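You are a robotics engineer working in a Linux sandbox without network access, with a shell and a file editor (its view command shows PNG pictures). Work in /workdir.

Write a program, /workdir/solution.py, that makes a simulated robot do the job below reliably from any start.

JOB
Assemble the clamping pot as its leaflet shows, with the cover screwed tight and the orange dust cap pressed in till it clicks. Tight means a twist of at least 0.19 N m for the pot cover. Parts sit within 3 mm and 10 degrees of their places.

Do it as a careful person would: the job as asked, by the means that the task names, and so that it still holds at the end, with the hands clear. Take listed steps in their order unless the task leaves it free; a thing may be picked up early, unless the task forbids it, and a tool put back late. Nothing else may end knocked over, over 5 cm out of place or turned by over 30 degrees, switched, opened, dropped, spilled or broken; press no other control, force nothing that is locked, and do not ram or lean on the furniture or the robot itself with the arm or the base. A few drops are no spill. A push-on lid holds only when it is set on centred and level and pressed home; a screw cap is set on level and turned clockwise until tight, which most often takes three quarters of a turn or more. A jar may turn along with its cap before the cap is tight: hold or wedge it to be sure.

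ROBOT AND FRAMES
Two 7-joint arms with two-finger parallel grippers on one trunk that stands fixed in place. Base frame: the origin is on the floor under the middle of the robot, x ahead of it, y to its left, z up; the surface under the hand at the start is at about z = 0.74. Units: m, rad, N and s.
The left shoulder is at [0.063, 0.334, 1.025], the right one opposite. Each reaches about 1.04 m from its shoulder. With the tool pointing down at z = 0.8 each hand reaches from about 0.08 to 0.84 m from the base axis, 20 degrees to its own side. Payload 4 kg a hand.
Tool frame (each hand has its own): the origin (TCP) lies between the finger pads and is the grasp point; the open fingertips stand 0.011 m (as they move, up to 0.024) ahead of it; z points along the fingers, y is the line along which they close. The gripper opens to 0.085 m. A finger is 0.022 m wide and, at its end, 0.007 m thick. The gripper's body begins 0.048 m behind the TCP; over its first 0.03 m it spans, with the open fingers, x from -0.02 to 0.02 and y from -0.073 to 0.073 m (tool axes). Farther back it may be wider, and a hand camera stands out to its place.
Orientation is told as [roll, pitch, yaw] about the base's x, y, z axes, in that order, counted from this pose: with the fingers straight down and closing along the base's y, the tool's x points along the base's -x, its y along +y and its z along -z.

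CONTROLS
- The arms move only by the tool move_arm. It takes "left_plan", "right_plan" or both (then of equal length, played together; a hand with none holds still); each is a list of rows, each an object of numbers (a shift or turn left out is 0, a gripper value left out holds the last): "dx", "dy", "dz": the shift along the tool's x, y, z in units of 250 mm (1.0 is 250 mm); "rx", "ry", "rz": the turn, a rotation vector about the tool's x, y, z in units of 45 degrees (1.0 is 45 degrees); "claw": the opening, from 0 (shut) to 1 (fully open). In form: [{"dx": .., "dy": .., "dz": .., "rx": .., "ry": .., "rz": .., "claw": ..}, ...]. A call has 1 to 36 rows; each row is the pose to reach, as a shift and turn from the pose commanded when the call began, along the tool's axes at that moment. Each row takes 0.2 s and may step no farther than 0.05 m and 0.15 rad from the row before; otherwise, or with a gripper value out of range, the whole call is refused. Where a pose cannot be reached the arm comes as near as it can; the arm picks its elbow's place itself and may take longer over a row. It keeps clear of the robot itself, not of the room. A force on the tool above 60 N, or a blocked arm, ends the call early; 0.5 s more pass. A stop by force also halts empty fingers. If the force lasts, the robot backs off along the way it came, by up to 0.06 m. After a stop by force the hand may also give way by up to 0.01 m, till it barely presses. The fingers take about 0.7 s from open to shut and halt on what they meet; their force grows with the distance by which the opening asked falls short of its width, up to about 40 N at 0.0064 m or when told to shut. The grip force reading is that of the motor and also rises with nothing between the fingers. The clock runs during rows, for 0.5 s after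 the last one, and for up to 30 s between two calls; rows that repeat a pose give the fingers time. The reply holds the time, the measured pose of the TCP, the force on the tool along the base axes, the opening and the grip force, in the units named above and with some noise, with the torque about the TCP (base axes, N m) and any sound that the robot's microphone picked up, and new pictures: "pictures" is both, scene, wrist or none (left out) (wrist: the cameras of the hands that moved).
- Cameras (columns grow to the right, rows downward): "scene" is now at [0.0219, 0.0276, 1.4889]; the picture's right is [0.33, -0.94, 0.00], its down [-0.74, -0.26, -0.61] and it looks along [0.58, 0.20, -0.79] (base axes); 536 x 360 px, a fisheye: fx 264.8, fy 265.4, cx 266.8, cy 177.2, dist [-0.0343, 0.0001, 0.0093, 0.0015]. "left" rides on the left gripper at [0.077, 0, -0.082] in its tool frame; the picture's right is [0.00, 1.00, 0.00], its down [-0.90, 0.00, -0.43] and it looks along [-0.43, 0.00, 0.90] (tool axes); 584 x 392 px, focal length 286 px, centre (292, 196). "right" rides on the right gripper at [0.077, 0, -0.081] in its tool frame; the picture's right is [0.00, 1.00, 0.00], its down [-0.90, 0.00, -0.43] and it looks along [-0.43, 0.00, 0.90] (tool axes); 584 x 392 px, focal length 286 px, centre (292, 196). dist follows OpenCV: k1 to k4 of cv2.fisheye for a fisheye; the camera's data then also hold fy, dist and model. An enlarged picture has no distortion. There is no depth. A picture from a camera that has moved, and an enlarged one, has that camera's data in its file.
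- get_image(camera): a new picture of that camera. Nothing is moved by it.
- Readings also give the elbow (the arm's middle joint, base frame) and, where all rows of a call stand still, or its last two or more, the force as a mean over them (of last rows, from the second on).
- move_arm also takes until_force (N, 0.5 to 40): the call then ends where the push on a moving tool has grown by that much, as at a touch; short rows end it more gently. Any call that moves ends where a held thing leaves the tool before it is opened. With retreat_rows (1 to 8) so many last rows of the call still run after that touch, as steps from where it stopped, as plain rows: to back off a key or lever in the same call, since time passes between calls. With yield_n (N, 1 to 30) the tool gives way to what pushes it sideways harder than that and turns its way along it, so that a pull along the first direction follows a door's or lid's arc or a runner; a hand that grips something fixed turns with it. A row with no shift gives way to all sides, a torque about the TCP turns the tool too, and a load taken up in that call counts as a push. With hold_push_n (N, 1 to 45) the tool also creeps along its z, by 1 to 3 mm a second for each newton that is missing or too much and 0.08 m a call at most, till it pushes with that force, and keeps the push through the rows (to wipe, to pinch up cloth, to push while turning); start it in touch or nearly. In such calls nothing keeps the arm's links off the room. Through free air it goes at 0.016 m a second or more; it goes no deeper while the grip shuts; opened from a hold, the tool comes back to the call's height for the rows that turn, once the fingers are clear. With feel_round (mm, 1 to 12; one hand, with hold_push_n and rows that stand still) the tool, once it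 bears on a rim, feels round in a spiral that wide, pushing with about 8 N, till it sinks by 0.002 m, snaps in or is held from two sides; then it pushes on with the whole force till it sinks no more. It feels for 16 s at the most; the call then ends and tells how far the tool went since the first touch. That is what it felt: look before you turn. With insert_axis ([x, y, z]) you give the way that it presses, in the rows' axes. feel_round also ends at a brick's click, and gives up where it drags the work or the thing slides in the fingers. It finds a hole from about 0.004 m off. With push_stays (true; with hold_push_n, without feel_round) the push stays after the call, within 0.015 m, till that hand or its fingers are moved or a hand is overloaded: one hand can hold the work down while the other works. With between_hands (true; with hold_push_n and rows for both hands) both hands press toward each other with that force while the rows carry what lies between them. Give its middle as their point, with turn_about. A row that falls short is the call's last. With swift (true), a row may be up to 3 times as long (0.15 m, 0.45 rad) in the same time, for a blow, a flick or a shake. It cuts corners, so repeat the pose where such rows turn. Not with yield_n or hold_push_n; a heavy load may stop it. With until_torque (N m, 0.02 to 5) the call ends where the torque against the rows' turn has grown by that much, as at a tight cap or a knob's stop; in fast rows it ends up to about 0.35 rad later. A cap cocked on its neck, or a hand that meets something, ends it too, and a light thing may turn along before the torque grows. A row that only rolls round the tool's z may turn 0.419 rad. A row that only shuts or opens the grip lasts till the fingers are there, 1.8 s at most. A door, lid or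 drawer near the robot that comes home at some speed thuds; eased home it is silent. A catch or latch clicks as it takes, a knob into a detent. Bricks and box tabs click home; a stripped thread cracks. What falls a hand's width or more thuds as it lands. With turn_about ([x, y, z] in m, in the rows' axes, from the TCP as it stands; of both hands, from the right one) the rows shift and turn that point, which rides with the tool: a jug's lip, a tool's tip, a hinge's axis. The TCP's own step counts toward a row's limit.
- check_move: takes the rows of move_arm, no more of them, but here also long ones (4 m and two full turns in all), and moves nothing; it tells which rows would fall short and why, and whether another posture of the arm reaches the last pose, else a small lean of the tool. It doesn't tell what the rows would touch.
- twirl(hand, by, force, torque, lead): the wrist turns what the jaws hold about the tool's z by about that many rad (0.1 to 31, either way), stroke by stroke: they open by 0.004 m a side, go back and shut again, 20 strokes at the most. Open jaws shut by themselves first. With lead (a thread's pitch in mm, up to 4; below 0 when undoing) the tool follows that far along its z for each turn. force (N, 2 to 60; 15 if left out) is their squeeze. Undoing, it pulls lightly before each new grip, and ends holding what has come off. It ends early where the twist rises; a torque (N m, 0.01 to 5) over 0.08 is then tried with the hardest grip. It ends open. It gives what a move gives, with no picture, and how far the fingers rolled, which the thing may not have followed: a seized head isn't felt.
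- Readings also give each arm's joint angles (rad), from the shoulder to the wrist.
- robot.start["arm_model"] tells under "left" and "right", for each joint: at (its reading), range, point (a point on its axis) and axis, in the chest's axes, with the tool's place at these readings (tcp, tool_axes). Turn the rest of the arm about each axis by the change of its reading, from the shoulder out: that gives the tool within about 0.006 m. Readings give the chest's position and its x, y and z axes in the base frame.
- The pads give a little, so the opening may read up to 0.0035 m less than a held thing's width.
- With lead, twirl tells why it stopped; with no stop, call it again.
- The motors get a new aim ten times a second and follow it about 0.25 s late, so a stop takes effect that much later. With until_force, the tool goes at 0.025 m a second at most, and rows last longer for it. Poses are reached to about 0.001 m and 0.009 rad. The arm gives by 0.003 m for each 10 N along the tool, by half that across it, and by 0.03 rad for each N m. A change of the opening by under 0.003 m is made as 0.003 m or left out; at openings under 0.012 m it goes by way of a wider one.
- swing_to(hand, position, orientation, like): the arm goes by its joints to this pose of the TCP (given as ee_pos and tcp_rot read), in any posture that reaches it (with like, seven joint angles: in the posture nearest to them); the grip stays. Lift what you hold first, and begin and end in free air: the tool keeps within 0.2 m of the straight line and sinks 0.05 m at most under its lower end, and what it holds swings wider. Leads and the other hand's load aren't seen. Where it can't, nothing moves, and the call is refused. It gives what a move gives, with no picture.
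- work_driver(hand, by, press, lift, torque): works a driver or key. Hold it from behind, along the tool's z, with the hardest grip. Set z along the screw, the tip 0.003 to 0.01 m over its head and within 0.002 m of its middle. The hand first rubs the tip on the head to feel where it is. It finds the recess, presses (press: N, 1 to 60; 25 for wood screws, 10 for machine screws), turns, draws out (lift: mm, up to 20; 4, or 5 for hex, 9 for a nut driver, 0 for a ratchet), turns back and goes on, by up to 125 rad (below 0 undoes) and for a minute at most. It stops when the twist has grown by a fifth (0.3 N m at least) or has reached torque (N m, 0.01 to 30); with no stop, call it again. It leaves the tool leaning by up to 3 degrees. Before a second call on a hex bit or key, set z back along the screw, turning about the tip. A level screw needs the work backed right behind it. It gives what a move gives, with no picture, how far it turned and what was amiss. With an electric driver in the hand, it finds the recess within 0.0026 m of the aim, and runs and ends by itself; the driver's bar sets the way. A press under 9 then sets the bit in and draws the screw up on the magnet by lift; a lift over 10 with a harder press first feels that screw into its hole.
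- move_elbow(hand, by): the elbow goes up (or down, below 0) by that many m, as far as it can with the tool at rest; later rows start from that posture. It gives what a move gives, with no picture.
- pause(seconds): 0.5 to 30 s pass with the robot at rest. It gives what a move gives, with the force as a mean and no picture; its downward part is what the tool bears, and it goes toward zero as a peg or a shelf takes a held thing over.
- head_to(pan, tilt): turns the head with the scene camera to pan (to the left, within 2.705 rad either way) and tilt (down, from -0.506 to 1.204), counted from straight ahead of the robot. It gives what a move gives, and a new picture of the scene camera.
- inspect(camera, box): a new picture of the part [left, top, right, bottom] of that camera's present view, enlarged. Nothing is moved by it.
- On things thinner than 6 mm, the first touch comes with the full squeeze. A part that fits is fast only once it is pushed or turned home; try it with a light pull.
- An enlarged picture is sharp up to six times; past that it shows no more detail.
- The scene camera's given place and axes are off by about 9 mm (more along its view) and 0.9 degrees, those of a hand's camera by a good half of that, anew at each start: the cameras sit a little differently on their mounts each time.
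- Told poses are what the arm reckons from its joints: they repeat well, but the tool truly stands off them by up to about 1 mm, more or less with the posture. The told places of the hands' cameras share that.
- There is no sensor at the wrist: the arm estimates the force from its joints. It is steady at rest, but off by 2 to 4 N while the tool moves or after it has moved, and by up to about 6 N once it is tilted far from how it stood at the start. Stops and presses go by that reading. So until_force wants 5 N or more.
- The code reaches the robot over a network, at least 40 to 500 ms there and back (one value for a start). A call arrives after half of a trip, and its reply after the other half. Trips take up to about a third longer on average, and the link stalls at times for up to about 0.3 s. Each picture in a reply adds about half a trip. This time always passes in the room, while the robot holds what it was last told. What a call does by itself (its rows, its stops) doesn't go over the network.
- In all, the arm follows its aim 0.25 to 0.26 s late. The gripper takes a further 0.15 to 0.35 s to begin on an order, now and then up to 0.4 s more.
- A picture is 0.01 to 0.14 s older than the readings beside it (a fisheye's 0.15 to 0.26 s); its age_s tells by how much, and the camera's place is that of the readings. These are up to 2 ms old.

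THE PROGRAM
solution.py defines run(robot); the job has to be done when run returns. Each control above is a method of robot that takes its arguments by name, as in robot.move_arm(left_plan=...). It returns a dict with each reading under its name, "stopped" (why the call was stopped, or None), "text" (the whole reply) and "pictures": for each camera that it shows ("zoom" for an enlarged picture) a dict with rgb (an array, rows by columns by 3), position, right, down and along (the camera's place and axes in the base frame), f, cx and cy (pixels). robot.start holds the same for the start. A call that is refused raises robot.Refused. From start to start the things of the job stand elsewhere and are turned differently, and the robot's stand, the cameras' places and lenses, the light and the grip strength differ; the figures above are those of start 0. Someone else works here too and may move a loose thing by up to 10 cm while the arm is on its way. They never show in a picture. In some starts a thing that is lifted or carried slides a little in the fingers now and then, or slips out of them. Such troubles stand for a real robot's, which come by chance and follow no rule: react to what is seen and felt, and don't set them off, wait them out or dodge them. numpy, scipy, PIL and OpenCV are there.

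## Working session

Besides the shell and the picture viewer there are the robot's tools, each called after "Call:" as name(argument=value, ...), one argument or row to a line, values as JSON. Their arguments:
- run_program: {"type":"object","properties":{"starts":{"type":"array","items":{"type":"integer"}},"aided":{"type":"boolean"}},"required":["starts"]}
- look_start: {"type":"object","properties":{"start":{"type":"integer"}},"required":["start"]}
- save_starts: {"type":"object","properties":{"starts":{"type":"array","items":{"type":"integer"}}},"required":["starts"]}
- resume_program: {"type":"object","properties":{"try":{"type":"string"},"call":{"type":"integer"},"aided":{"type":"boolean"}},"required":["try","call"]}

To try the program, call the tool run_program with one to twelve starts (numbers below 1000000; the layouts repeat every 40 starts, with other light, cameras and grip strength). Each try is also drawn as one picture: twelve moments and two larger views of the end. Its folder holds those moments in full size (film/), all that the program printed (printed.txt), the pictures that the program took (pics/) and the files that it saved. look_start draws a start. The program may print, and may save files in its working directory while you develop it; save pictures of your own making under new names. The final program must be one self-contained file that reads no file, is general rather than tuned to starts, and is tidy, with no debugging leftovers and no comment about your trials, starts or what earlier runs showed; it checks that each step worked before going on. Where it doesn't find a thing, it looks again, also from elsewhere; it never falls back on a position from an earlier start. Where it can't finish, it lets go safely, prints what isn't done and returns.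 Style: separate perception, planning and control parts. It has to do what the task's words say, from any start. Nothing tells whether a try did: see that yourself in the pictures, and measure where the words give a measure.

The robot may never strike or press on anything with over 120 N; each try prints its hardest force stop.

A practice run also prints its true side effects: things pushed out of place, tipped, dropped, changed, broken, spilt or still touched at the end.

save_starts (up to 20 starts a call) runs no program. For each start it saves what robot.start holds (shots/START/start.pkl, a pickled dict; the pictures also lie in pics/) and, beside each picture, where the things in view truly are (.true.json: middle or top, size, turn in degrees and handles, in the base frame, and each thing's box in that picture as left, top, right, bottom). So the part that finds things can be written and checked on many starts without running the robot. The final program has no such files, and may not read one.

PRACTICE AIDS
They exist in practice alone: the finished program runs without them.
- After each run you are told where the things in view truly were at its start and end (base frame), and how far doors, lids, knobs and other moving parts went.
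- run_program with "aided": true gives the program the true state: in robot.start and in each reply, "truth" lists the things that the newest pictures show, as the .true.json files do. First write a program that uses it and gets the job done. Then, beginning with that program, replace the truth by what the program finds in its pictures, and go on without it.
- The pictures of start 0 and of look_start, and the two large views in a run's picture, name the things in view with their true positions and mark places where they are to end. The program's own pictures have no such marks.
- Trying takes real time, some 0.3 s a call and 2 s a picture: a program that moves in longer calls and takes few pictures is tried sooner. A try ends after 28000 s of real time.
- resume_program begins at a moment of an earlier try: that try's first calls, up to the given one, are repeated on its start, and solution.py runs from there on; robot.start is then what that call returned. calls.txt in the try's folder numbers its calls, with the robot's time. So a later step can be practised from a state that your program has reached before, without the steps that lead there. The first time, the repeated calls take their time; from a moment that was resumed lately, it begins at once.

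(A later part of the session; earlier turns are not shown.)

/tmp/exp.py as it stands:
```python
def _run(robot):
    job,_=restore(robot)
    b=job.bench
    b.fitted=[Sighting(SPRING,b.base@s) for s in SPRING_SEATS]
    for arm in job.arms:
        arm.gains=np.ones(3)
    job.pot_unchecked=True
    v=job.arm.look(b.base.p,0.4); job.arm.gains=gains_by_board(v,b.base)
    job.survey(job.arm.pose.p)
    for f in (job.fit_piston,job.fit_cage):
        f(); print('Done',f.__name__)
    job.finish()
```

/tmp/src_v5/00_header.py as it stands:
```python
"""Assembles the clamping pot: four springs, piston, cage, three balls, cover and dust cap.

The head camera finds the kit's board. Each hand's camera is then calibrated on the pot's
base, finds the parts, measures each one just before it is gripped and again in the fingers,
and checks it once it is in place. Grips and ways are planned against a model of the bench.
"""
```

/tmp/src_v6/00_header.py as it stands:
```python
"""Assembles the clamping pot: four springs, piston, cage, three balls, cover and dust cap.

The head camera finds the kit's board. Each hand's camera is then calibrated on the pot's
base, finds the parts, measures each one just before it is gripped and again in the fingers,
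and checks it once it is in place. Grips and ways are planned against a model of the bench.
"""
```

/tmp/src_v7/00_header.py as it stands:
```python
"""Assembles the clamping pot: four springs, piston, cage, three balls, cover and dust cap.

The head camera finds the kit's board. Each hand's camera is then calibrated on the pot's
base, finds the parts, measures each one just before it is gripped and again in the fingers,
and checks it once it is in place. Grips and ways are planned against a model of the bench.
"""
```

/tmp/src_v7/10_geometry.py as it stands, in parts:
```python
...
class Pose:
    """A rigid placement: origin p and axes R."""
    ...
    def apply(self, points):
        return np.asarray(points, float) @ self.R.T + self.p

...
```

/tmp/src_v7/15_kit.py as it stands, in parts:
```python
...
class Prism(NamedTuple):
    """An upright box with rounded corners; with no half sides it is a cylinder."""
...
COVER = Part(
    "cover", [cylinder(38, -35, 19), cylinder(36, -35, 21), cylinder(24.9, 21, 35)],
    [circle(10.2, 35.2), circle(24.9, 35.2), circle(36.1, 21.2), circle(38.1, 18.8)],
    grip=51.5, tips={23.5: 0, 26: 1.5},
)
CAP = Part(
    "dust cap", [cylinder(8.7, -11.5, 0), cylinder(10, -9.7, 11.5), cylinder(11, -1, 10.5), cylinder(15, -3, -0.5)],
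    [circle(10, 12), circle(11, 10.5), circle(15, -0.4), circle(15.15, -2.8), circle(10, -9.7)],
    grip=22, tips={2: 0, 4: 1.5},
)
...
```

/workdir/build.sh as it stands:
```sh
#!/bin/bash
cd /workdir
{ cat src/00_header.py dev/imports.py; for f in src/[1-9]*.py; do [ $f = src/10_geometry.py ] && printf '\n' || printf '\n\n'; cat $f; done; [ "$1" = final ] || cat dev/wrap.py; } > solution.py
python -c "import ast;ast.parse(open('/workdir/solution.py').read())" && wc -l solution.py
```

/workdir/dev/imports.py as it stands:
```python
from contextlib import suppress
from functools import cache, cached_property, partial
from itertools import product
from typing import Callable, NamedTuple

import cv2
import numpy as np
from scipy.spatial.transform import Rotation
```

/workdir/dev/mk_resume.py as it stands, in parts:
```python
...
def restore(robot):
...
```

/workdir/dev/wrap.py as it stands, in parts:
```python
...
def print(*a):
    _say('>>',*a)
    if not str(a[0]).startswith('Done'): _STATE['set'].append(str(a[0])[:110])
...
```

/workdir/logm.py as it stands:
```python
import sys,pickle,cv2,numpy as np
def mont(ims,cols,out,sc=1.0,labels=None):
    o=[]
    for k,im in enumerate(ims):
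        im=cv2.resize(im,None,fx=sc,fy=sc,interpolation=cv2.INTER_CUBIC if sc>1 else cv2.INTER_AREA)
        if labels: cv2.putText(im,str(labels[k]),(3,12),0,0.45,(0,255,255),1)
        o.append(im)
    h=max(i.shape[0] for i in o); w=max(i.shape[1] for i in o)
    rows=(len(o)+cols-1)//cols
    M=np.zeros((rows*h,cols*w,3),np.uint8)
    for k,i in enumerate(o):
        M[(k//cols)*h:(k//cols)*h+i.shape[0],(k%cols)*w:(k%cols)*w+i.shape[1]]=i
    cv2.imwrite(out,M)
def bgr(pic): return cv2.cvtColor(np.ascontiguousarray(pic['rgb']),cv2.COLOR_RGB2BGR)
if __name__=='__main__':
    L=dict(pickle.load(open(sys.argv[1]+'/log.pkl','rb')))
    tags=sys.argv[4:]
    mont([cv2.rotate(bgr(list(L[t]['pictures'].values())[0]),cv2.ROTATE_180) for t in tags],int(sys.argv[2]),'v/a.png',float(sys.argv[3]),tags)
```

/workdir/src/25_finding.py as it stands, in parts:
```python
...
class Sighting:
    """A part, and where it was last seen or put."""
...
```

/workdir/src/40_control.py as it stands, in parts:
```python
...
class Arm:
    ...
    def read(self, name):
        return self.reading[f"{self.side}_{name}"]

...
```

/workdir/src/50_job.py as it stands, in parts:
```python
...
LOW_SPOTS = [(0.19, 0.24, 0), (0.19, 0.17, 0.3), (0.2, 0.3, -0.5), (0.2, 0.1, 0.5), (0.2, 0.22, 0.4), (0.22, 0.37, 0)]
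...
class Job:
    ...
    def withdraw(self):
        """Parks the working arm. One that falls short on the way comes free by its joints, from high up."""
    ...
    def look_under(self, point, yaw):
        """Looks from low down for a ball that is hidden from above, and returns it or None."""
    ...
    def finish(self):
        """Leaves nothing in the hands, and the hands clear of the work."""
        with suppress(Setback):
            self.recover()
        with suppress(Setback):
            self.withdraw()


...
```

Call:
run_program(
  starts=[443,455],
)

```text
start 443: the program ran to its end; ended at 822 s after 320 calls; force stops 0; side effects: none; picture: runs/097_start443/film.png
truly, at the start (base frame, m): die spring middle [0.615, 0.218, 0.751], turned -34.0 degrees; die spring middle [0.695, 0.074, 0.759], turned -116.0 degrees; die spring middle [0.558, -0.045, 0.759], turned 50.0 degrees; die spring middle [0.681, -0.052, 0.759], turned 170.0 degrees; pot piston middle [0.528, 0.145, 0.756], turned 103.0 degrees; ball cage middle [0.711, 0.208, 0.752], turned 109.0 degrees; steel ball middle [0.582, 0.181, 0.754], turned -174.0 degrees; steel ball middle [0.477, -0.024, 0.754], turned 120.0 degrees; steel ball middle [0.683, -0.018, 0.754], turned -61.0 degrees; pot cover middle [0.644, -0.407, 0.783], turned -11.0 degrees; dust cap middle [0.562, -0.381, 0.759], turned 123.0 degrees; clamping pot base middle [0.6, -0.13, 0.772], turned -90.0 degrees; pot kit board middle [0.57, -0.13, 0.75], turned -90.0 degrees; leaflet middle [0.874, -0.295, 0.873], turned -93.0 degrees; sliding jaw middle [0.66, 0.378, 0.751], turned 92.0 degrees
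truly, at the end (base frame, m): die spring middle [0.615, -0.145, 0.772], turned -114.0 degrees; die spring middle [0.585, -0.145, 0.772], turned -105.0 degrees; die spring middle [0.616, -0.115, 0.772], turned 59.0 degrees; pot piston middle [0.6, -0.13, 0.791], turned 99.0 degrees; ball cage middle [0.6, -0.131, 0.799], turned 30.0 degrees; steel ball middle [0.59, -0.148, 0.804], turned -154.0 degrees; steel ball middle [0.591, -0.113, 0.804], turned 115.0 degrees; pot cover middle [0.6, -0.13, 0.795], turned 0.0 degrees; dust cap middle [0.6, -0.13, 0.834], turned 123.0 degrees; fixed jaw middle [0.66, 0.442, 0.751], turned 92.0 degrees
clean

start 455: the program ran to its end; ended at 836 s after 383 calls; force stops 0; side effects: none; picture: runs/097_start455/film.png
truly, at the start (base frame, m): die spring middle [0.578, 0.335, 0.751], turned -139.0 degrees; die spring middle [0.682, 0.123, 0.746], turned 90.0 degrees; die spring middle [0.486, 0.067, 0.759], turned 68.0 degrees; die spring middle [0.694, 0.237, 0.751], turned -91.0 degrees; pot piston middle [0.667, 0.294, 0.756], turned -88.0 degrees; ball cage middle [0.471, 0.254, 0.753], turned 169.0 degrees; steel ball middle [0.511, 0.134, 0.754], turned 150.0 degrees; steel ball middle [0.543, 0.245, 0.766], turned -112.0 degrees; steel ball middle [0.646, 0.241, 0.754], turned -25.0 degrees; pot cover middle [0.561, -0.261, 0.783], turned 59.0 degrees; dust cap middle [0.401, -0.193, 0.759], turned 93.0 degrees; clamping pot base middle [0.55, -0.03, 0.772], turned -90.0 degrees; pot kit board middle [0.52, -0.03, 0.75], turned -90.0 degrees; sliding jaw middle [0.61, 0.478, 0.751], turned 92.0 degrees; clamping knob middle [0.697, 0.458, 0.758], turned -90.0 degrees; fixed jaw middle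 [0.61, 0.542, 0.751], turned 92.0 degrees
truly, at the end (base frame, m): die spring middle [0.535, -0.045, 0.772], turned -99.0 degrees; die spring middle [0.565, -0.046, 0.772], turned 56.0 degrees; die spring middle [0.565, -0.015, 0.772], turned 141.0 degrees; die spring middle [0.536, -0.015, 0.772], turned -120.0 degrees; pot piston middle [0.55, -0.03, 0.791], turned -98.0 degrees; ball cage middle [0.551, -0.03, 0.799], turned 150.0 degrees; steel ball middle [0.57, -0.03, 0.804], turned 142.0 degrees; steel ball middle [0.54, -0.012, 0.804], turned -111.0 degrees; steel ball middle [0.541, -0.048, 0.804], turned -27.0 degrees; pot cover middle [0.55, -0.03, 0.795], turned 59.0 degrees; dust cap middle [0.55, -0.03, 0.834], turned 93.0 degrees; fixed jaw middle [0.61, 0.542, 0.751], turned 92.0 degrees; sliding jaw middle [0.61, 0.478, 0.751], turned 92.0 degrees
clean
```

```bash
cd /workdir && cat dev/chk.py; python dev/chk.py 094 441:0.65:-0.18 442:0.65:-0.18 453:0.6:-0.03 454:0.6:-0.03; cp v/a.png v/b.png; python dev/chk.py 097 443:0.6:-0.13; python - <<'E'
import cv2,numpy as np
a,b=cv2.imread('/workdir/v/b.png'),cv2.imread('/workdir/v/a.png'); w=max(a.shape[1],b.shape[1])
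p=lambda m:np.pad(m,((0,0),(0,w-m.shape[1]),(0,0)))
cv2.imwrite('/workdir/v/a.png',np.vstack([p(a),p(b)]))
E
cat > dev/e19.py <<'E'

def _run(robot):
    job,_=restore(robot); job.bench.walls=[Prism(0.,.27,0.,(.05,.23),(.27,-.17))]
    job.bench.loose=[Sighting(COVER,Pose([.644,-.407,.783])),Sighting(CAP,Pose([.562,-.381,.759]))]
    for a in job.arms: a.poor_sight=False
    job.withdraw(); _b.print('parked',job.arm.side,job.arm.parked,np.round(job.arm.read('joint angles'),2))
    for x,y,yaw in LOW_SPOTS:
        try: job.look_under(job.bench.base.apply([x,y,0]),job.bench.base.yaw+yaw)
        except Cramped as e: _b.print('cramped',x,y); job.withdraw()
        _b.print(job.arm.side,np.round(job.arm.read('joint angles'),2).tolist())
    job.finish()
E
python dev/mk_resume.py 95_443 dev/e19.py
```

```text
"""python dev/chk.py RUN start:x:y ... : the last look at the springs and at the balls"""
import sys,glob,json,cv2,numpy as np
sys.path.insert(0,'/workdir')
from logm import mont
ims=[];lab=[]
for a in sys.argv[2:]:
    s,x,y=a.split(':'); base=np.array([float(x),float(y),.79]); sp=[];ba=[]
    for f in sorted(glob.glob('/workdir/runs/%03d_start%s/pics/*_zoom.json'%(int(sys.argv[1]),s))):
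        d=json.load(open(f)); v=base-np.array(d['position'])
        if np.hypot(*v[:2])<.012 and int(f[-13:-10])>60:
            if abs(-v[2]-.193)<.0035: sp.append(f)
            if abs(-v[2]-.220)<.0035: ba.append(f)
    for f in sp[-1:]+ba[-1:]: ims.append(cv2.imread(f[:-4]+'png')); lab.append(f'{s} '+f[-13:-10])
mont(ims,6,'/workdir/v/a.png',.38,lab)
resume at 0
```

View /workdir/v/a.png

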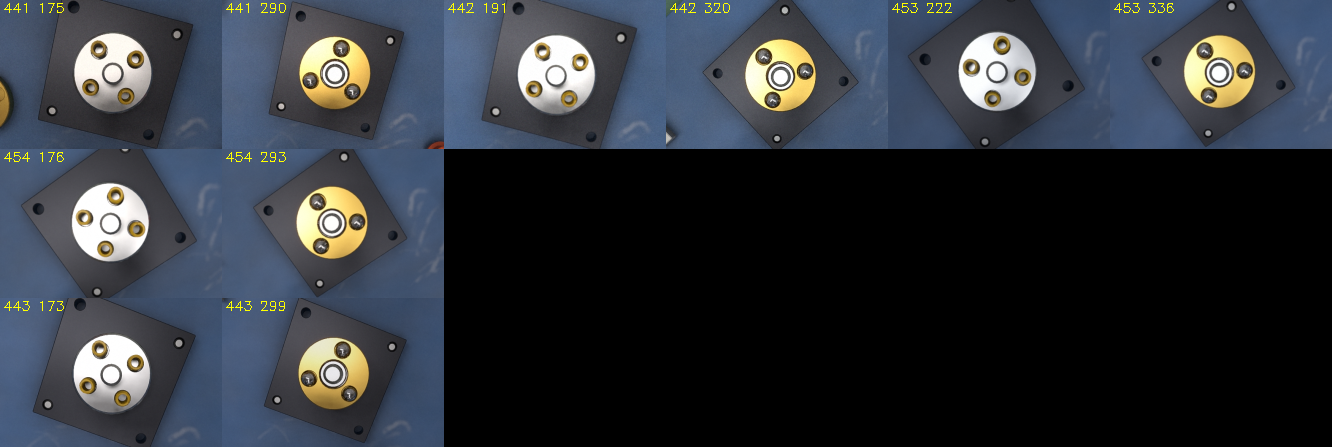

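Call:
resume_program(
  try="095_start443",
  call=294,
)

```text
start 443: the program ran to its end; ended at 775 s after 24 calls; force stops 0; side effects: none; picture: runs/098_start443/film.png
truly, at the start (base frame, m): die spring middle [0.615, 0.218, 0.751], turned -34.0 degrees; die spring middle [0.695, 0.074, 0.759], turned -116.0 degrees; die spring middle [0.558, -0.045, 0.759], turned 50.0 degrees; die spring middle [0.681, -0.052, 0.759], turned 170.0 degrees; pot piston middle [0.528, 0.145, 0.756], turned 103.0 degrees; ball cage middle [0.711, 0.208, 0.752], turned 109.0 degrees; steel ball middle [0.582, 0.181, 0.754], turned -174.0 degrees; steel ball middle [0.477, -0.024, 0.754], turned 120.0 degrees; steel ball middle [0.683, -0.018, 0.754], turned -61.0 degrees; pot cover middle [0.644, -0.407, 0.783], turned -11.0 degrees; dust cap middle [0.562, -0.381, 0.759], turned 123.0 degrees; clamping pot base middle [0.6, -0.13, 0.772], turned -90.0 degrees; pot kit board middle [0.57, -0.13, 0.75], turned -90.0 degrees; leaflet middle [0.874, -0.295, 0.873], turned -93.0 degrees; sliding jaw middle [0.66, 0.378, 0.751], turned 92.0 degrees
truly, at the end (base frame, m): ball cage middle [0.601, -0.131, 0.799], turned 31.0 degrees; pot cover middle [0.644, -0.407, 0.783], turned -11.0 degrees; dust cap middle [0.562, -0.381, 0.759], turned 123.0 degrees; fixed jaw middle [0.66, 0.442, 0.751], turned 92.0 degrees
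parked right True [-0.66  0.14  0.07  1.78 -0.01  1.22  0.03]
right [0.75, 1.01, -0.07, 1.21, 0.92, 0.87, 0.71]
right [0.49, 0.9, -0.14, 1.47, 1.17, 0.52, 1.27]
right [1.09, 1.28, 0.32, 0.88, 1.06, 0.78, 0.31]
left [0.92, 1.03, 0.09, 1.19, 0.72, 0.92, 0.08]
left [0.67, 0.96, 0.04, 1.32, 0.79, 0.94, 0.58]
left [0.27, 0.8, 0.1, 1.7, 1.26, 0.3, 1.06]
clean
```

```bash
cd /workdir && ./build.sh final && wc -l solution.py && awk 'length>120' solution.py && cp solution.py /tmp/final_v8.py && mkdir -p /tmp/src_v8 && cp -r src/* /tmp/src_v8/ && python -c "import ast;ast.parse(open('solution.py').read())" && python -m pyflakes solution.py 2>&1 | head; grep -n -i "open(\|pickle\|imwrite\|truth\|debug" solution.py | head
```

```text
2190 solution.py
2190 solution.py
python3.13: No module named pyflakes
1352:def lanes_into_the_open(bench, seen):
1368:    for lane, arm, lean in product(lanes_into_the_open(bench, seen), arms, (0, 0.2, 0.4)):
```

Call:
run_program(
  starts=[456,457,458,459,460,461,462,463,464,465,466,467],
)

```text
start 456: the program ran to its end; ended at 840 s after 416 calls; force stops 0; side effects: none; picture: runs/099_start456/film.png
truly, at the start (base frame, m): die spring middle [0.483, -0.028, 0.759], turned -127.0 degrees; die spring middle [0.511, -0.042, 0.759], turned -74.0 degrees; die spring middle [0.739, 0.183, 0.746], turned 92.0 degrees; die spring middle [0.654, -0.03, 0.759], turned 57.0 degrees; pot piston middle [0.536, 0.166, 0.756], turned 115.0 degrees; ball cage middle [0.631, 0.211, 0.753], turned 155.0 degrees; steel ball middle [0.568, 0.07, 0.754], turned -167.0 degrees; steel ball middle [0.531, 0.096, 0.754], turned 8.0 degrees; steel ball middle [0.682, 0.052, 0.754], turned 142.0 degrees; pot cover middle [0.666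, -0.251, 0.783], turned 112.0 degrees; dust cap middle [0.544, -0.247, 0.759], turned 42.0 degrees; clamping pot base middle [0.6, -0.13, 0.772], turned -90.0 degrees; pot kit board middle [0.57, -0.13, 0.75], turned -90.0 degrees; sliding jaw middle [0.66, 0.378, 0.751], turned 92.0 degrees; clamping knob middle [0.747, 0.358, 0.758], turned -90.0 degrees; fixed jaw middle [0.66, 0.442, 0.751], turned 92.0 degrees
truly, at the end (base frame, m): die spring middle [0.585, -0.114, 0.772], turned 153.0 degrees; die spring middle [0.615, -0.145, 0.772], turned 7.0 degrees; die spring middle [0.585, -0.145, 0.772], turned 149.0 degrees; die spring middle [0.616, -0.115, 0.772], turned 67.0 degrees; pot piston middle [0.6, -0.13, 0.791], turned 114.0 degrees; ball cage middle [0.6, -0.13, 0.799], turned 29.0 degrees; steel ball middle [0.59, -0.112, 0.804], turned 167.0 degrees; steel ball middle [0.589, -0.147, 0.804], turned 10.0 degrees; steel ball middle [0.62, -0.13, 0.804], turned 132.0 degrees; pot cover middle [0.6, -0.13, 0.795], turned 111.0 degrees; dust cap middle [0.6, -0.13, 0.835], turned 42.0 degrees; fixed jaw middle [0.66, 0.442, 0.751], turned 92.0 degrees
Done: find the base on its board.
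Setback: the spring doesn't look as it did from above
Done: put the four springs into the base.
Done: put the piston on the post.
Done: put the cage on the piston.
Done: put the three balls into the cage.
Done: screw the cover tight.
Done: press the dust cap in.

start 457: the program ran to its end; ended at 789 s after 385 calls; force stops 0; side effects: none; picture: runs/099_start457/film.png
truly, at the start (base frame, m): die spring middle [0.504, 0.331, 0.746], turned 0.0 degrees; die spring middle [0.523, 0.147, 0.759], turned 88.0 degrees; die spring middle [0.539, 0.05, 0.759], turned -99.0 degrees; die spring middle [0.563, 0.296, 0.759], turned -52.0 degrees; pot piston middle [0.434, 0.208, 0.756], turned -28.0 degrees; ball cage middle [0.466, 0.105, 0.753], turned 178.0 degrees; steel ball middle [0.543, 0.325, 0.746], turned 52.0 degrees; steel ball middle [0.501, 0.173, 0.754], turned 81.0 degrees; steel ball middle [0.442, 0.288, 0.754], turned -93.0 degrees; pot cover middle [0.398, -0.148, 0.783], turned -88.0 degrees; dust cap middle [0.644, -0.205, 0.759], turned 84.0 degrees; clamping pot base middle [0.55, -0.03, 0.772], turned -90.0 degrees; pot kit board middle [0.52, -0.03, 0.75], turned -90.0 degrees; leaflet middle [0.825, -0.207, 0.873], turned -92.0 degrees; sliding jaw middle [0.61, 0.478, 0.751], turned 92.0 degrees; fixed jaw middle [0.61, 0.542, 0.751], turned 92.0 degrees
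truly, at the end (base frame, m): die spring middle [0.565, -0.046, 0.772], turned -85.0 degrees; die spring middle [0.535, -0.015, 0.772], turned 66.0 degrees; die spring middle [0.565, -0.015, 0.772], turned -30.0 degrees; die spring middle [0.535, -0.045, 0.772], turned -2.0 degrees; pot piston middle [0.55, -0.03, 0.791], turned -29.0 degrees; ball cage middle [0.551, -0.03, 0.799], turned 149.0 degrees; steel ball middle [0.54, -0.047, 0.804], turned 86.0 degrees; steel ball middle [0.571, -0.031, 0.804], turned 87.0 degrees; steel ball middle [0.541, -0.012, 0.804], turned -95.0 degrees; pot cover middle [0.55, -0.03, 0.795], turned -88.0 degrees; dust cap middle [0.55, -0.03, 0.835], turned 83.0 degrees; fixed jaw middle [0.61, 0.542, 0.751], turned 92.0 degrees; sliding jaw middle [0.61, 0.478, 0.751], turned 92.0 degrees
Done: find the base on its board.
Done: put the four springs into the base.
Done: put the piston on the post.
Done: put the cage on the piston.
Done: put the three balls into the cage.
Done: screw the cover tight.
Setback: the dust cap doesn't look as it did from above
Setback: the dust cap is no longer where it was
Done: press the dust cap in.

start 458: the program ran to its end; ended at 940 s after 412 calls; force stops 0; side effects: none; picture: runs/099_start458/film.png
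truly, at the start (base frame, m): die spring middle [0.595, 0.116, 0.763], turned -29.0 degrees; die spring middle [0.685, 0.137, 0.746], turned 90.0 degrees; die spring middle [0.413, 0.292, 0.759], turned 137.0 degrees; die spring middle [0.514, 0.055, 0.759], turned 126.0 degrees; pot piston middle [0.482, 0.269, 0.756], turned 70.0 degrees; ball cage middle [0.416, 0.11, 0.753], turned 108.0 degrees; steel ball middle [0.485, 0.184, 0.754], turned 127.0 degrees; steel ball middle [0.562, 0.276, 0.754], turned 21.0 degrees; steel ball middle [0.542, 0.33, 0.746], turned 27.0 degrees; pot cover middle [0.565, -0.277, 0.783], turned -11.0 degrees; dust cap middle [0.395, -0.15, 0.759], turned -54.0 degrees; sliding jaw middle [0.61, 0.478, 0.751], turned 92.0 degrees; fixed jaw middle [0.61, 0.542, 0.751], turned 92.0 degrees; clamping knob middle [0.697, 0.458, 0.758], turned -90.0 degrees; pot kit board middle [0.52, -0.03, 0.75], turned -90.0 degrees; clamping pot base middle [0.55, -0.03, 0.772], turned -90.0 degrees
truly, at the end (base frame, m): die spring middle [0.535, -0.014, 0.772], turned -50.0 degrees; die spring middle [0.565, -0.045, 0.772], turned 174.0 degrees; die spring middle [0.535, -0.045, 0.772], turned -173.0 degrees; die spring middle [0.565, -0.015, 0.772], turned -153.0 degrees; pot piston middle [0.55, -0.03, 0.791], turned 82.0 degrees; ball cage middle [0.55, -0.03, 0.799], turned 150.0 degrees; steel ball middle [0.54, -0.012, 0.804], turned 124.0 degrees; steel ball middle [0.54, -0.048, 0.804], turned 20.0 degrees; steel ball middle [0.571, -0.03, 0.804], turned -53.0 degrees; pot cover middle [0.55, -0.03, 0.795], turned -11.0 degrees; dust cap middle [0.55, -0.03, 0.834], turned -53.0 degrees; fixed jaw middle [0.61, 0.542, 0.751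], turned 92.0 degrees; sliding jaw middle [0.61, 0.478, 0.751], turned 92.0 degrees
Done: find the base on its board.
Done: put the four springs into the base.
Setback: the part slipped out of the fingers
Setback: the part slipped out of the fingers
Done: put the piston on the post.
Done: put the cage on the piston.
Done: put the three balls into the cage.
Done: screw the cover tight.
Done: press the dust cap in.

start 459: the program ran to its end; ended at 661 s after 337 calls; force stops 0; side effects: none; picture: runs/099_start459/film.png
truly, at the start (base frame, m): die spring middle [0.496, 0.293, 0.759], turned 170.0 degrees; die spring middle [0.654, 0.123, 0.759], turned -123.0 degrees; die spring middle [0.604, 0.282, 0.759], turned 47.0 degrees; die spring middle [0.652, 0.196, 0.759], turned 121.0 degrees; pot piston middle [0.425, 0.211, 0.756], turned 136.0 degrees; ball cage middle [0.402, 0.08, 0.753], turned 125.0 degrees; steel ball middle [0.63, 0.072, 0.754], turned -98.0 degrees; steel ball middle [0.509, 0.191, 0.754], turned 2.0 degrees; steel ball middle [0.549, 0.06, 0.754], turned -147.0 degrees; pot cover middle [0.536, -0.259, 0.783], turned 96.0 degrees; dust cap middle [0.379, -0.2, 0.759], turned 100.0 degrees; clamping pot base middle [0.55, -0.03, 0.772], turned -90.0 degrees; pot kit board middle [0.52, -0.03, 0.75], turned -90.0 degrees; sliding jaw middle [0.61, 0.478, 0.751], turned 92.0 degrees; clamping knob middle [0.697, 0.458, 0.758], turned -90.0 degrees; fixed jaw middle [0.61, 0.542, 0.751], turned 92.0 degrees
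truly, at the end (base frame, m): die spring middle [0.565, -0.045, 0.772], turned 140.0 degrees; die spring middle [0.565, -0.016, 0.772], turned -63.0 degrees; die spring middle [0.536, -0.045, 0.772], turned 158.0 degrees; die spring middle [0.536, -0.015, 0.772], turned 91.0 degrees; pot piston middle [0.55, -0.03, 0.791], turned 135.0 degrees; ball cage middle [0.551, -0.03, 0.799], turned 151.0 degrees; steel ball middle [0.54, -0.013, 0.804], turned -98.0 degrees; steel ball middle [0.541, -0.048, 0.804], turned -4.0 degrees; steel ball middle [0.571, -0.03, 0.804], turned -150.0 degrees; pot cover middle [0.55, -0.03, 0.795], turned 97.0 degrees; dust cap middle [0.55, -0.03, 0.834], turned 100.0 degrees; fixed jaw middle [0.61, 0.542, 0.751], turned 92.0 degrees; sliding jaw middle [0.61, 0.478, 0.751], turned 92.0 degrees
Done: find the base on its board.
Done: put the four springs into the base.
Done: put the piston on the post.
Done: put the cage on the piston.
Done: put the three balls into the cage.
Done: screw the cover tight.
Done: press the dust cap in.

start 460: the program ran to its end; ended at 656 s after 325 calls; force stops 0; side effects: none; picture: runs/099_start460/film.png
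truly, at the start (base frame, m): die spring middle [0.588, -0.037, 0.759], turned 168.0 degrees; die spring middle [0.567, 0.038, 0.759], turned -114.0 degrees; die spring middle [0.569, 0.156, 0.759], turned -172.0 degrees; die spring middle [0.736, 0.021, 0.751], turned -33.0 degrees; pot piston middle [0.498, 0.137, 0.756], turned -11.0 degrees; ball cage middle [0.524, -0.025, 0.753], turned 51.0 degrees; steel ball middle [0.621, -0.05, 0.754], turned -145.0 degrees; steel ball middle [0.494, -0.103, 0.754], turned -94.0 degrees; pot cover middle [0.644, -0.419, 0.783], turned -70.0 degrees; dust cap middle [0.548, -0.318, 0.761], turned 83.0 degrees; clamping pot base middle [0.6, -0.18, 0.772], turned -90.0 degrees; pot kit board middle [0.57, -0.18, 0.75], turned -90.0 degrees; sliding jaw middle [0.66, 0.328, 0.751], turned 92.0 degrees
truly, at the end (base frame, m): die spring middle [0.616, -0.165, 0.772], turned 177.0 degrees; die spring middle [0.586, -0.165, 0.772], turned -154.0 degrees; die spring middle [0.615, -0.196, 0.772], turned -83.0 degrees; die spring middle [0.585, -0.195, 0.772], turned -23.0 degrees; pot piston middle [0.6, -0.18, 0.791], turned -21.0 degrees; ball cage middle [0.601, -0.18, 0.799], turned 30.0 degrees; steel ball middle [0.591, -0.197, 0.804], turned -161.0 degrees; steel ball middle [0.59, -0.162, 0.804], turned -93.0 degrees; pot cover middle [0.6, -0.18, 0.795], turned -70.0 degrees; dust cap middle [0.6, -0.18, 0.834], turned 92.0 degrees
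Done: find the base on its board.
Done: put the four springs into the base.
Done: put the piston on the post.
Done: put the cage on the piston.
Done: put the three balls into the cage.
Done: screw the cover tight.
Done: press the dust cap in.

start 461: the program ran to its end; ended at 729 s after 332 calls; force stops 0; side effects: none; picture: runs/099_start461/film.png
truly, at the start (base frame, m): die spring middle [0.501, 0.247, 0.759], turned -97.0 degrees; die spring middle [0.618, 0.332, 0.751], turned -116.0 degrees; die spring middle [0.747, 0.176, 0.759], turned -122.0 degrees; die spring middle [0.716, 0.29, 0.759], turned 72.0 degrees; pot piston middle [0.597, 0.2, 0.756], turned -75.0 degrees; ball cage middle [0.749, 0.079, 0.753], turned -117.0 degrees; steel ball middle [0.753, 0.257, 0.754], turned -132.0 degrees; steel ball middle [0.793, 0.243, 0.746], turned -143.0 degrees; steel ball middle [0.521, 0.044, 0.754], turned -170.0 degrees; pot cover middle [0.639, -0.298, 0.783], turned -90.0 degrees; dust cap middle [0.592, -0.132, 0.759], turned -32.0 degrees; clamping pot base middle [0.65, -0.03, 0.772], turned -90.0 degrees; pot kit board middle [0.62, -0.03, 0.75], turned -90.0 degrees; sliding jaw middle [0.71, 0.478, 0.751], turned 92.0 degrees
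truly, at the end (base frame, m): die spring middle [0.635, -0.015, 0.772], turned -127.0 degrees; die spring middle [0.665, -0.046, 0.772], turned -156.0 degrees; die spring middle [0.666, -0.015, 0.772], turned -72.0 degrees; die spring middle [0.635, -0.045, 0.772], turned 79.0 degrees; pot piston middle [0.65, -0.03, 0.791], turned -75.0 degrees; steel ball middle [0.64, -0.048, 0.804], turned -128.0 degrees; steel ball middle [0.671, -0.031, 0.804], turned -144.0 degrees; steel ball middle [0.64, -0.013, 0.804], turned -170.0 degrees; pot cover middle [0.65, -0.03, 0.795], turned -90.0 degrees; dust cap middle [0.65, -0.03, 0.834], turned -32.0 degrees
Done: find the base on its board.
Done: put the four springs into the base.
Done: put the piston on the post.
Done: put the cage on the piston.
Done: put the three balls into the cage.
Done: screw the cover tight.
Done: press the dust cap in.

start 462: the program ran to its end; ended at 724 s after 332 calls; force stops 0; side effects: none; picture: runs/099_start462/film.png
truly, at the start (base frame, m): die spring middle [0.607, 0.006, 0.759], turned -2.0 degrees; die spring middle [0.41, 0.239, 0.759], turned 139.0 degrees; die spring middle [0.679, 0.201, 0.751], turned -166.0 degrees; die spring middle [0.508, 0.044, 0.759], turned -146.0 degrees; pot piston middle [0.439, 0.034, 0.756], turned 60.0 degrees; ball cage middle [0.493, 0.273, 0.751], turned 113.0 degrees; steel ball middle [0.571, 0.108, 0.754], turned 85.0 degrees; steel ball middle [0.584, 0.165, 0.766], turned 14.0 degrees; steel ball middle [0.401, 0.157, 0.754], turned -100.0 degrees; pot cover middle [0.608, -0.323, 0.783], turned -132.0 degrees; dust cap middle [0.391, -0.284, 0.759], turned 29.0 degrees; clamping pot base middle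 [0.55, -0.08, 0.772], turned -90.0 degrees; pot kit board middle [0.52, -0.08, 0.75], turned -90.0 degrees; sliding jaw middle [0.61, 0.428, 0.751], turned 92.0 degrees; clamping knob middle [0.697, 0.408, 0.758], turned -90.0 degrees; fixed jaw middle [0.61, 0.492, 0.751], turned 92.0 degrees
truly, at the end (base frame, m): die spring middle [0.565, -0.065, 0.772], turned 68.0 degrees; die spring middle [0.565, -0.096, 0.772], turned 122.0 degrees; die spring middle [0.535, -0.095, 0.772], turned -117.0 degrees; die spring middle [0.536, -0.065, 0.772], turned -156.0 degrees; pot piston middle [0.55, -0.08, 0.791], turned 60.0 degrees; ball cage middle [0.55, -0.08, 0.799], turned 149.0 degrees; steel ball middle [0.57, -0.08, 0.804], turned 158.0 degrees; steel ball middle [0.541, -0.062, 0.804], turned 18.0 degrees; steel ball middle [0.54, -0.098, 0.804], turned -106.0 degrees; pot cover middle [0.55, -0.08, 0.795], turned -133.0 degrees; dust cap middle [0.55, -0.08, 0.834], turned 28.0 degrees; fixed jaw middle [0.61, 0.492, 0.751], turned 92.0 degrees; sliding jaw middle [0.61, 0.428, 0.751], turned 92.0 degrees
Done: find the base on its board.
Done: put the four springs into the base.
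Done: put the piston on the post.
Done: put the cage on the piston.
Done: put the three balls into the cage.
Done: screw the cover tight.
Done: press the dust cap in.

start 463: the program ran to its end; ended at 779 s after 330 calls; force stops 0; side effects: none; picture: runs/099_start463/film.png
truly, at the start (base frame, m): die spring middle [0.629, -0.039, 0.759], turned 78.0 degrees; die spring middle [0.544, 0.217, 0.751], turned 101.0 degrees; die spring middle [0.669, 0.138, 0.759], turned -163.0 degrees; die spring middle [0.733, 0.112, 0.751], turned -98.0 degrees; pot piston middle [0.461, 0.186, 0.756], turned 73.0 degrees; ball cage middle [0.69, 0.2, 0.753], turned -31.0 degrees; steel ball middle [0.601, 0.165, 0.754], turned 149.0 degrees; steel ball middle [0.476, 0.064, 0.754], turned 23.0 degrees; steel ball middle [0.562, 0.1, 0.754], turned 41.0 degrees; pot cover middle [0.575, -0.383, 0.783], turned 70.0 degrees; dust cap middle [0.696, -0.309, 0.759], turned -56.0 degrees; sliding jaw middle [0.66, 0.378, 0.751], turned 92.0 degrees; pot kit board middle [0.57, -0.13, 0.75], turned -90.0 degrees; clamping pot base middle [0.6, -0.13, 0.772], turned -90.0 degrees; fixed jaw middle [0.66, 0.442, 0.751], turned 92.0 degrees; clamping knob middle [0.747, 0.358, 0.758], turned -90.0 degrees
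truly, at the end (base frame, m): die spring middle [0.615, -0.115, 0.772], turned 87.0 degrees; die spring middle [0.615, -0.146, 0.772], turned 69.0 degrees; die spring middle [0.585, -0.115, 0.772], turned 176.0 degrees; die spring middle [0.585, -0.145, 0.772], turned -48.0 degrees; pot piston middle [0.6, -0.13, 0.791], turned 66.0 degrees; ball cage middle [0.6, -0.13, 0.799], turned 30.0 degrees; steel ball middle [0.59, -0.147, 0.804], turned 129.0 degrees; steel ball middle [0.59, -0.113, 0.804], turned 24.0 degrees; steel ball middle [0.62, -0.13, 0.804], turned 41.0 degrees; pot cover middle [0.6, -0.13, 0.795], turned 80.0 degrees; dust cap middle [0.6, -0.13, 0.834], turned -57.0 degrees; fixed jaw middle [0.66, 0.442, 0.751], turned 92.0 degrees
Done: find the base on its board.
Done: put the four springs into the base.
Done: put the piston on the post.
Done: put the cage on the piston.
Done: put the three balls into the cage.
Done: screw the cover tight.
Done: press the dust cap in.

start 464: the program ran to its end; ended at 768 s after 323 calls; force stops 0; side effects: none; picture: runs/099_start464/film.png
truly, at the start (base frame, m): die spring middle [0.589, 0.293, 0.759], turned 122.0 degrees; die spring middle [0.474, 0.294, 0.759], turned 51.0 degrees; die spring middle [0.645, 0.168, 0.759], turned -149.0 degrees; pot piston middle [0.414, 0.259, 0.756], turned -22.0 degrees; ball cage middle [0.411, 0.165, 0.753], turned -89.0 degrees; steel ball middle [0.593, 0.187, 0.766], turned 123.0 degrees; steel ball middle [0.614, 0.331, 0.746], turned 96.0 degrees; steel ball middle [0.463, 0.126, 0.754], turned 150.0 degrees; pot cover middle [0.59, -0.199, 0.783], turned -90.0 degrees; dust cap middle [0.616, -0.299, 0.759], turned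 -25.0 degrees; clamping pot base middle [0.55, -0.03, 0.772], turned -90.0 degrees; pot kit board middle [0.52, -0.03, 0.75], turned -90.0 degrees; sliding jaw middle [0.61, 0.478, 0.751], turned 92.0 degrees; clamping knob middle [0.697, 0.458, 0.758], turned -90.0 degrees; fixed jaw middle [0.61, 0.542, 0.751], turned 92.0 degrees; leaflet middle [0.843, -0.157, 0.873], turned -100.0 degrees
truly, at the end (base frame, m): die spring middle [0.534, -0.045, 0.772], turned 172.0 degrees; die spring middle [0.565, -0.045, 0.772], turned 22.0 degrees; die spring middle [0.535, -0.015, 0.772], turned -170.0 degrees; pot piston middle [0.55, -0.03, 0.791], turned -23.0 degrees; ball cage middle [0.55, -0.031, 0.799], turned -91.0 degrees; steel ball middle [0.54, -0.048, 0.804], turned 121.0 degrees; steel ball middle [0.571, -0.031, 0.804], turned 99.0 degrees; steel ball middle [0.541, -0.013, 0.804], turned 151.0 degrees; pot cover middle [0.55, -0.03, 0.795], turned -90.0 degrees; dust cap middle [0.55, -0.03, 0.835], turned -15.0 degrees; fixed jaw middle [0.61, 0.542, 0.751], turned 92.0 degrees; sliding jaw middle [0.61, 0.478, 0.751], turned 92.0 degrees
Done: find the base on its board.
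Done: put the four springs into the base.
Done: put the piston on the post.
Done: put the cage on the piston.
Done: put the three balls into the cage.
Done: screw the cover tight.
Done: press the dust cap in.

start 465: the program ran to its end; ended at 778 s after 368 calls; force stops 0; side effects: none; picture: runs/099_start465/film.png
truly, at the start (base frame, m): die spring middle [0.788, 0.071, 0.746], turned 90.0 degrees; die spring middle [0.713, 0.296, 0.759], turned -129.0 degrees; die spring middle [0.59, 0.227, 0.759], turned -114.0 degrees; die spring middle [0.533, 0.208, 0.759], turned -165.0 degrees; pot piston middle [0.556, 0.281, 0.756], turned 104.0 degrees; ball cage middle [0.539, 0.077, 0.753], turned -152.0 degrees; steel ball middle [0.679, 0.288, 0.754], turned 76.0 degrees; steel ball middle [0.767, 0.179, 0.754], turned -105.0 degrees; steel ball middle [0.54, 0.154, 0.754], turned 44.0 degrees; pot cover middle [0.692, -0.273, 0.783], turned -159.0 degrees; dust cap middle [0.551, -0.283, 0.759], turned 45.0 degrees; clamping pot base middle [0.65, -0.03, 0.772], turned -90.0 degrees; pot kit board middle [0.62, -0.03, 0.75], turned -90.0 degrees; sliding jaw middle [0.71, 0.478, 0.751], turned 92.0 degrees; fixed jaw middle [0.71, 0.542, 0.751], turned 92.0 degrees; clamping knob middle [0.797, 0.458, 0.758], turned -90.0 degrees
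truly, at the end (base frame, m): die spring middle [0.666, -0.046, 0.772], turned 88.0 degrees; die spring middle [0.635, -0.046, 0.772], turned -81.0 degrees; die spring middle [0.666, -0.015, 0.772], turned -64.0 degrees; die spring middle [0.635, -0.015, 0.772], turned 174.0 degrees; pot piston middle [0.65, -0.03, 0.791], turned 104.0 degrees; ball cage middle [0.651, -0.03, 0.799], turned 150.0 degrees; steel ball middle [0.64, -0.048, 0.804], turned 62.0 degrees; steel ball middle [0.671, -0.03, 0.804], turned 44.0 degrees; pot cover middle [0.65, -0.03, 0.795], turned -159.0 degrees; dust cap middle [0.65, -0.03, 0.834], turned 44.0 degrees
Done: find the base on its board.
Done: put the four springs into the base.
Done: put the piston on the post.
Done: put the cage on the piston.
Done: put the three balls into the cage.
Done: screw the cover tight.
Done: press the dust cap in.

start 466: the program ran to its end; ended at 784 s after 335 calls; force stops 0; side effects: none; picture: runs/099_start466/film.png
truly, at the start (base frame, m): die spring middle [0.664, 0.181, 0.759], turned 81.0 degrees; die spring middle [0.671, 0.367, 0.751], turned -137.0 degrees; die spring middle [0.836, 0.171, 0.751], turned -127.0 degrees; die spring middle [0.837, 0.26, 0.751], turned -172.0 degrees; pot piston middle [0.634, 0.244, 0.756], turned -99.0 degrees; ball cage middle [0.74, 0.367, 0.752], turned 58.0 degrees; steel ball middle [0.561, 0.091, 0.754], turned 119.0 degrees; steel ball middle [0.692, 0.179, 0.766], turned 146.0 degrees; steel ball middle [0.624, 0.326, 0.754], turned 116.0 degrees; pot cover middle [0.73, -0.232, 0.783], turned -35.0 degrees; dust cap middle [0.535, -0.104, 0.759], turned -12.0 degrees; sliding jaw middle [0.76, 0.528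, 0.751], turned 92.0 degrees; fixed jaw middle [0.76, 0.592, 0.751], turned 92.0 degrees; pot kit board middle [0.67, 0.02, 0.75], turned -90.0 degrees
truly, at the end (base frame, m): die spring middle [0.716, 0.035, 0.772], turned 131.0 degrees; die spring middle [0.715, 0.005, 0.772], turned -176.0 degrees; die spring middle [0.684, 0.005, 0.772], turned -123.0 degrees; pot piston middle [0.7, 0.02, 0.791], turned -110.0 degrees; ball cage middle [0.701, 0.02, 0.799], turned 29.0 degrees; steel ball middle [0.69, 0.038, 0.804], turned 113.0 degrees; steel ball middle [0.69, 0.003, 0.804], turned 135.0 degrees; steel ball middle [0.721, 0.02, 0.804], turned 91.0 degrees; pot cover middle [0.7, 0.02, 0.795], turned -26.0 degrees; dust cap middle [0.7, 0.02, 0.834], turned -15.0 degrees
Done: find the base on its board.
Done: put the four springs into the base.
Done: put the piston on the post.
Done: put the cage on the piston.
Done: put the three balls into the cage.
Done: screw the cover tight.
Setback: the dust cap doesn't look as it did from above
Setback: the dust cap is no longer where it was
Done: press the dust cap in.

start 467: the program ran to its end; ended at 745 s after 314 calls; force stops 0; side effects: none; picture: runs/099_start467/film.png
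truly, at the start (base frame, m): die spring middle [0.411, 0.082, 0.759], turned -113.0 degrees; die spring middle [0.664, 0.006, 0.759], turned 41.0 degrees; die spring middle [0.511, -0.039, 0.759], turned 79.0 degrees; die spring middle [0.625, 0.231, 0.751], turned -16.0 degrees; pot piston middle [0.652, 0.166, 0.756], turned -32.0 degrees; ball cage middle [0.473, 0.223, 0.751], turned 105.0 degrees; steel ball middle [0.422, 0.122, 0.754], turned -124.0 degrees; steel ball middle [0.608, 0.035, 0.766], turned 101.0 degrees; steel ball middle [0.675, 0.068, 0.746], turned -102.0 degrees; pot cover middle [0.393, -0.247, 0.783], turned -118.0 degrees; dust cap middle [0.416, -0.354, 0.759], turned -145.0 degrees; clamping pot base middle [0.55, -0.13, 0.772], turned -90.0 degrees; pot kit board middle [0.52, -0.13, 0.75], turned -90.0 degrees; sliding jaw middle [0.61, 0.378, 0.751], turned 92.0 degrees; clamping knob middle [0.697, 0.358, 0.758], turned -90.0 degrees; fixed jaw middle [0.61, 0.442, 0.751], turned 92.0 degrees
truly, at the end (base frame, m): die spring middle [0.535, -0.145, 0.772], turned -34.0 degrees; die spring middle [0.536, -0.115, 0.772], turned 32.0 degrees; die spring middle [0.566, -0.115, 0.772], turned 159.0 degrees; die spring middle [0.566, -0.145, 0.772], turned -47.0 degrees; pot piston middle [0.55, -0.13, 0.791], turned -33.0 degrees; ball cage middle [0.551, -0.13, 0.799], turned 150.0 degrees; steel ball middle [0.571, -0.131, 0.804], turned -123.0 degrees; steel ball middle [0.541, -0.113, 0.804], turned 101.0 degrees; steel ball middle [0.54, -0.149, 0.804], turned -101.0 degrees; pot cover middle [0.55, -0.13, 0.795], turned -118.0 degrees; dust cap middle [0.55, -0.13, 0.834], turned -145.0 degrees; fixed jaw middle [0.61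, 0.442, 0.751], turned 92.0 degrees; sliding jaw middle [0.61, 0.378, 0.751], turned 92.0 degrees
Done: find the base on its board.
Done: put the four springs into the base.
Done: put the piston on the post.
Done: put the cage on the piston.
Done: put the three balls into the cage.
Done: screw the cover tight.
Done: press the dust cap in.
```

```bash
cd /workdir && cat dev/chk.py && python dev/chk.py 099 460:0.6:-0.18 461:0.65:-0.03 464:0.55:-0.03 465:0.65:-0.03 466:0.7:0.02
```

```text
"""python dev/chk.py RUN start:x:y ... : the last look at the springs and at the balls"""
import sys,glob,json,cv2,numpy as np
sys.path.insert(0,'/workdir')
from logm import mont
ims=[];lab=[]
for a in sys.argv[2:]:
    s,x,y=a.split(':'); base=np.array([float(x),float(y),.79]); sp=[];ba=[]
    for f in sorted(glob.glob('/workdir/runs/%03d_start%s/pics/*_zoom.json'%(int(sys.argv[1]),s))):
        d=json.load(open(f)); v=base-np.array(d['position'])
        if np.hypot(*v[:2])<.012 and int(f[-13:-10])>60:
            if abs(-v[2]-.193)<.0035: sp.append(f)
            if abs(-v[2]-.220)<.0035: ba.append(f)
    for f in sp[-1:]+ba[-1:]: ims.append(cv2.imread(f[:-4]+'png')); lab.append(f'{s} '+f[-13:-10])
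mont(ims,6,'/workdir/v/a.png',.38,lab)
```

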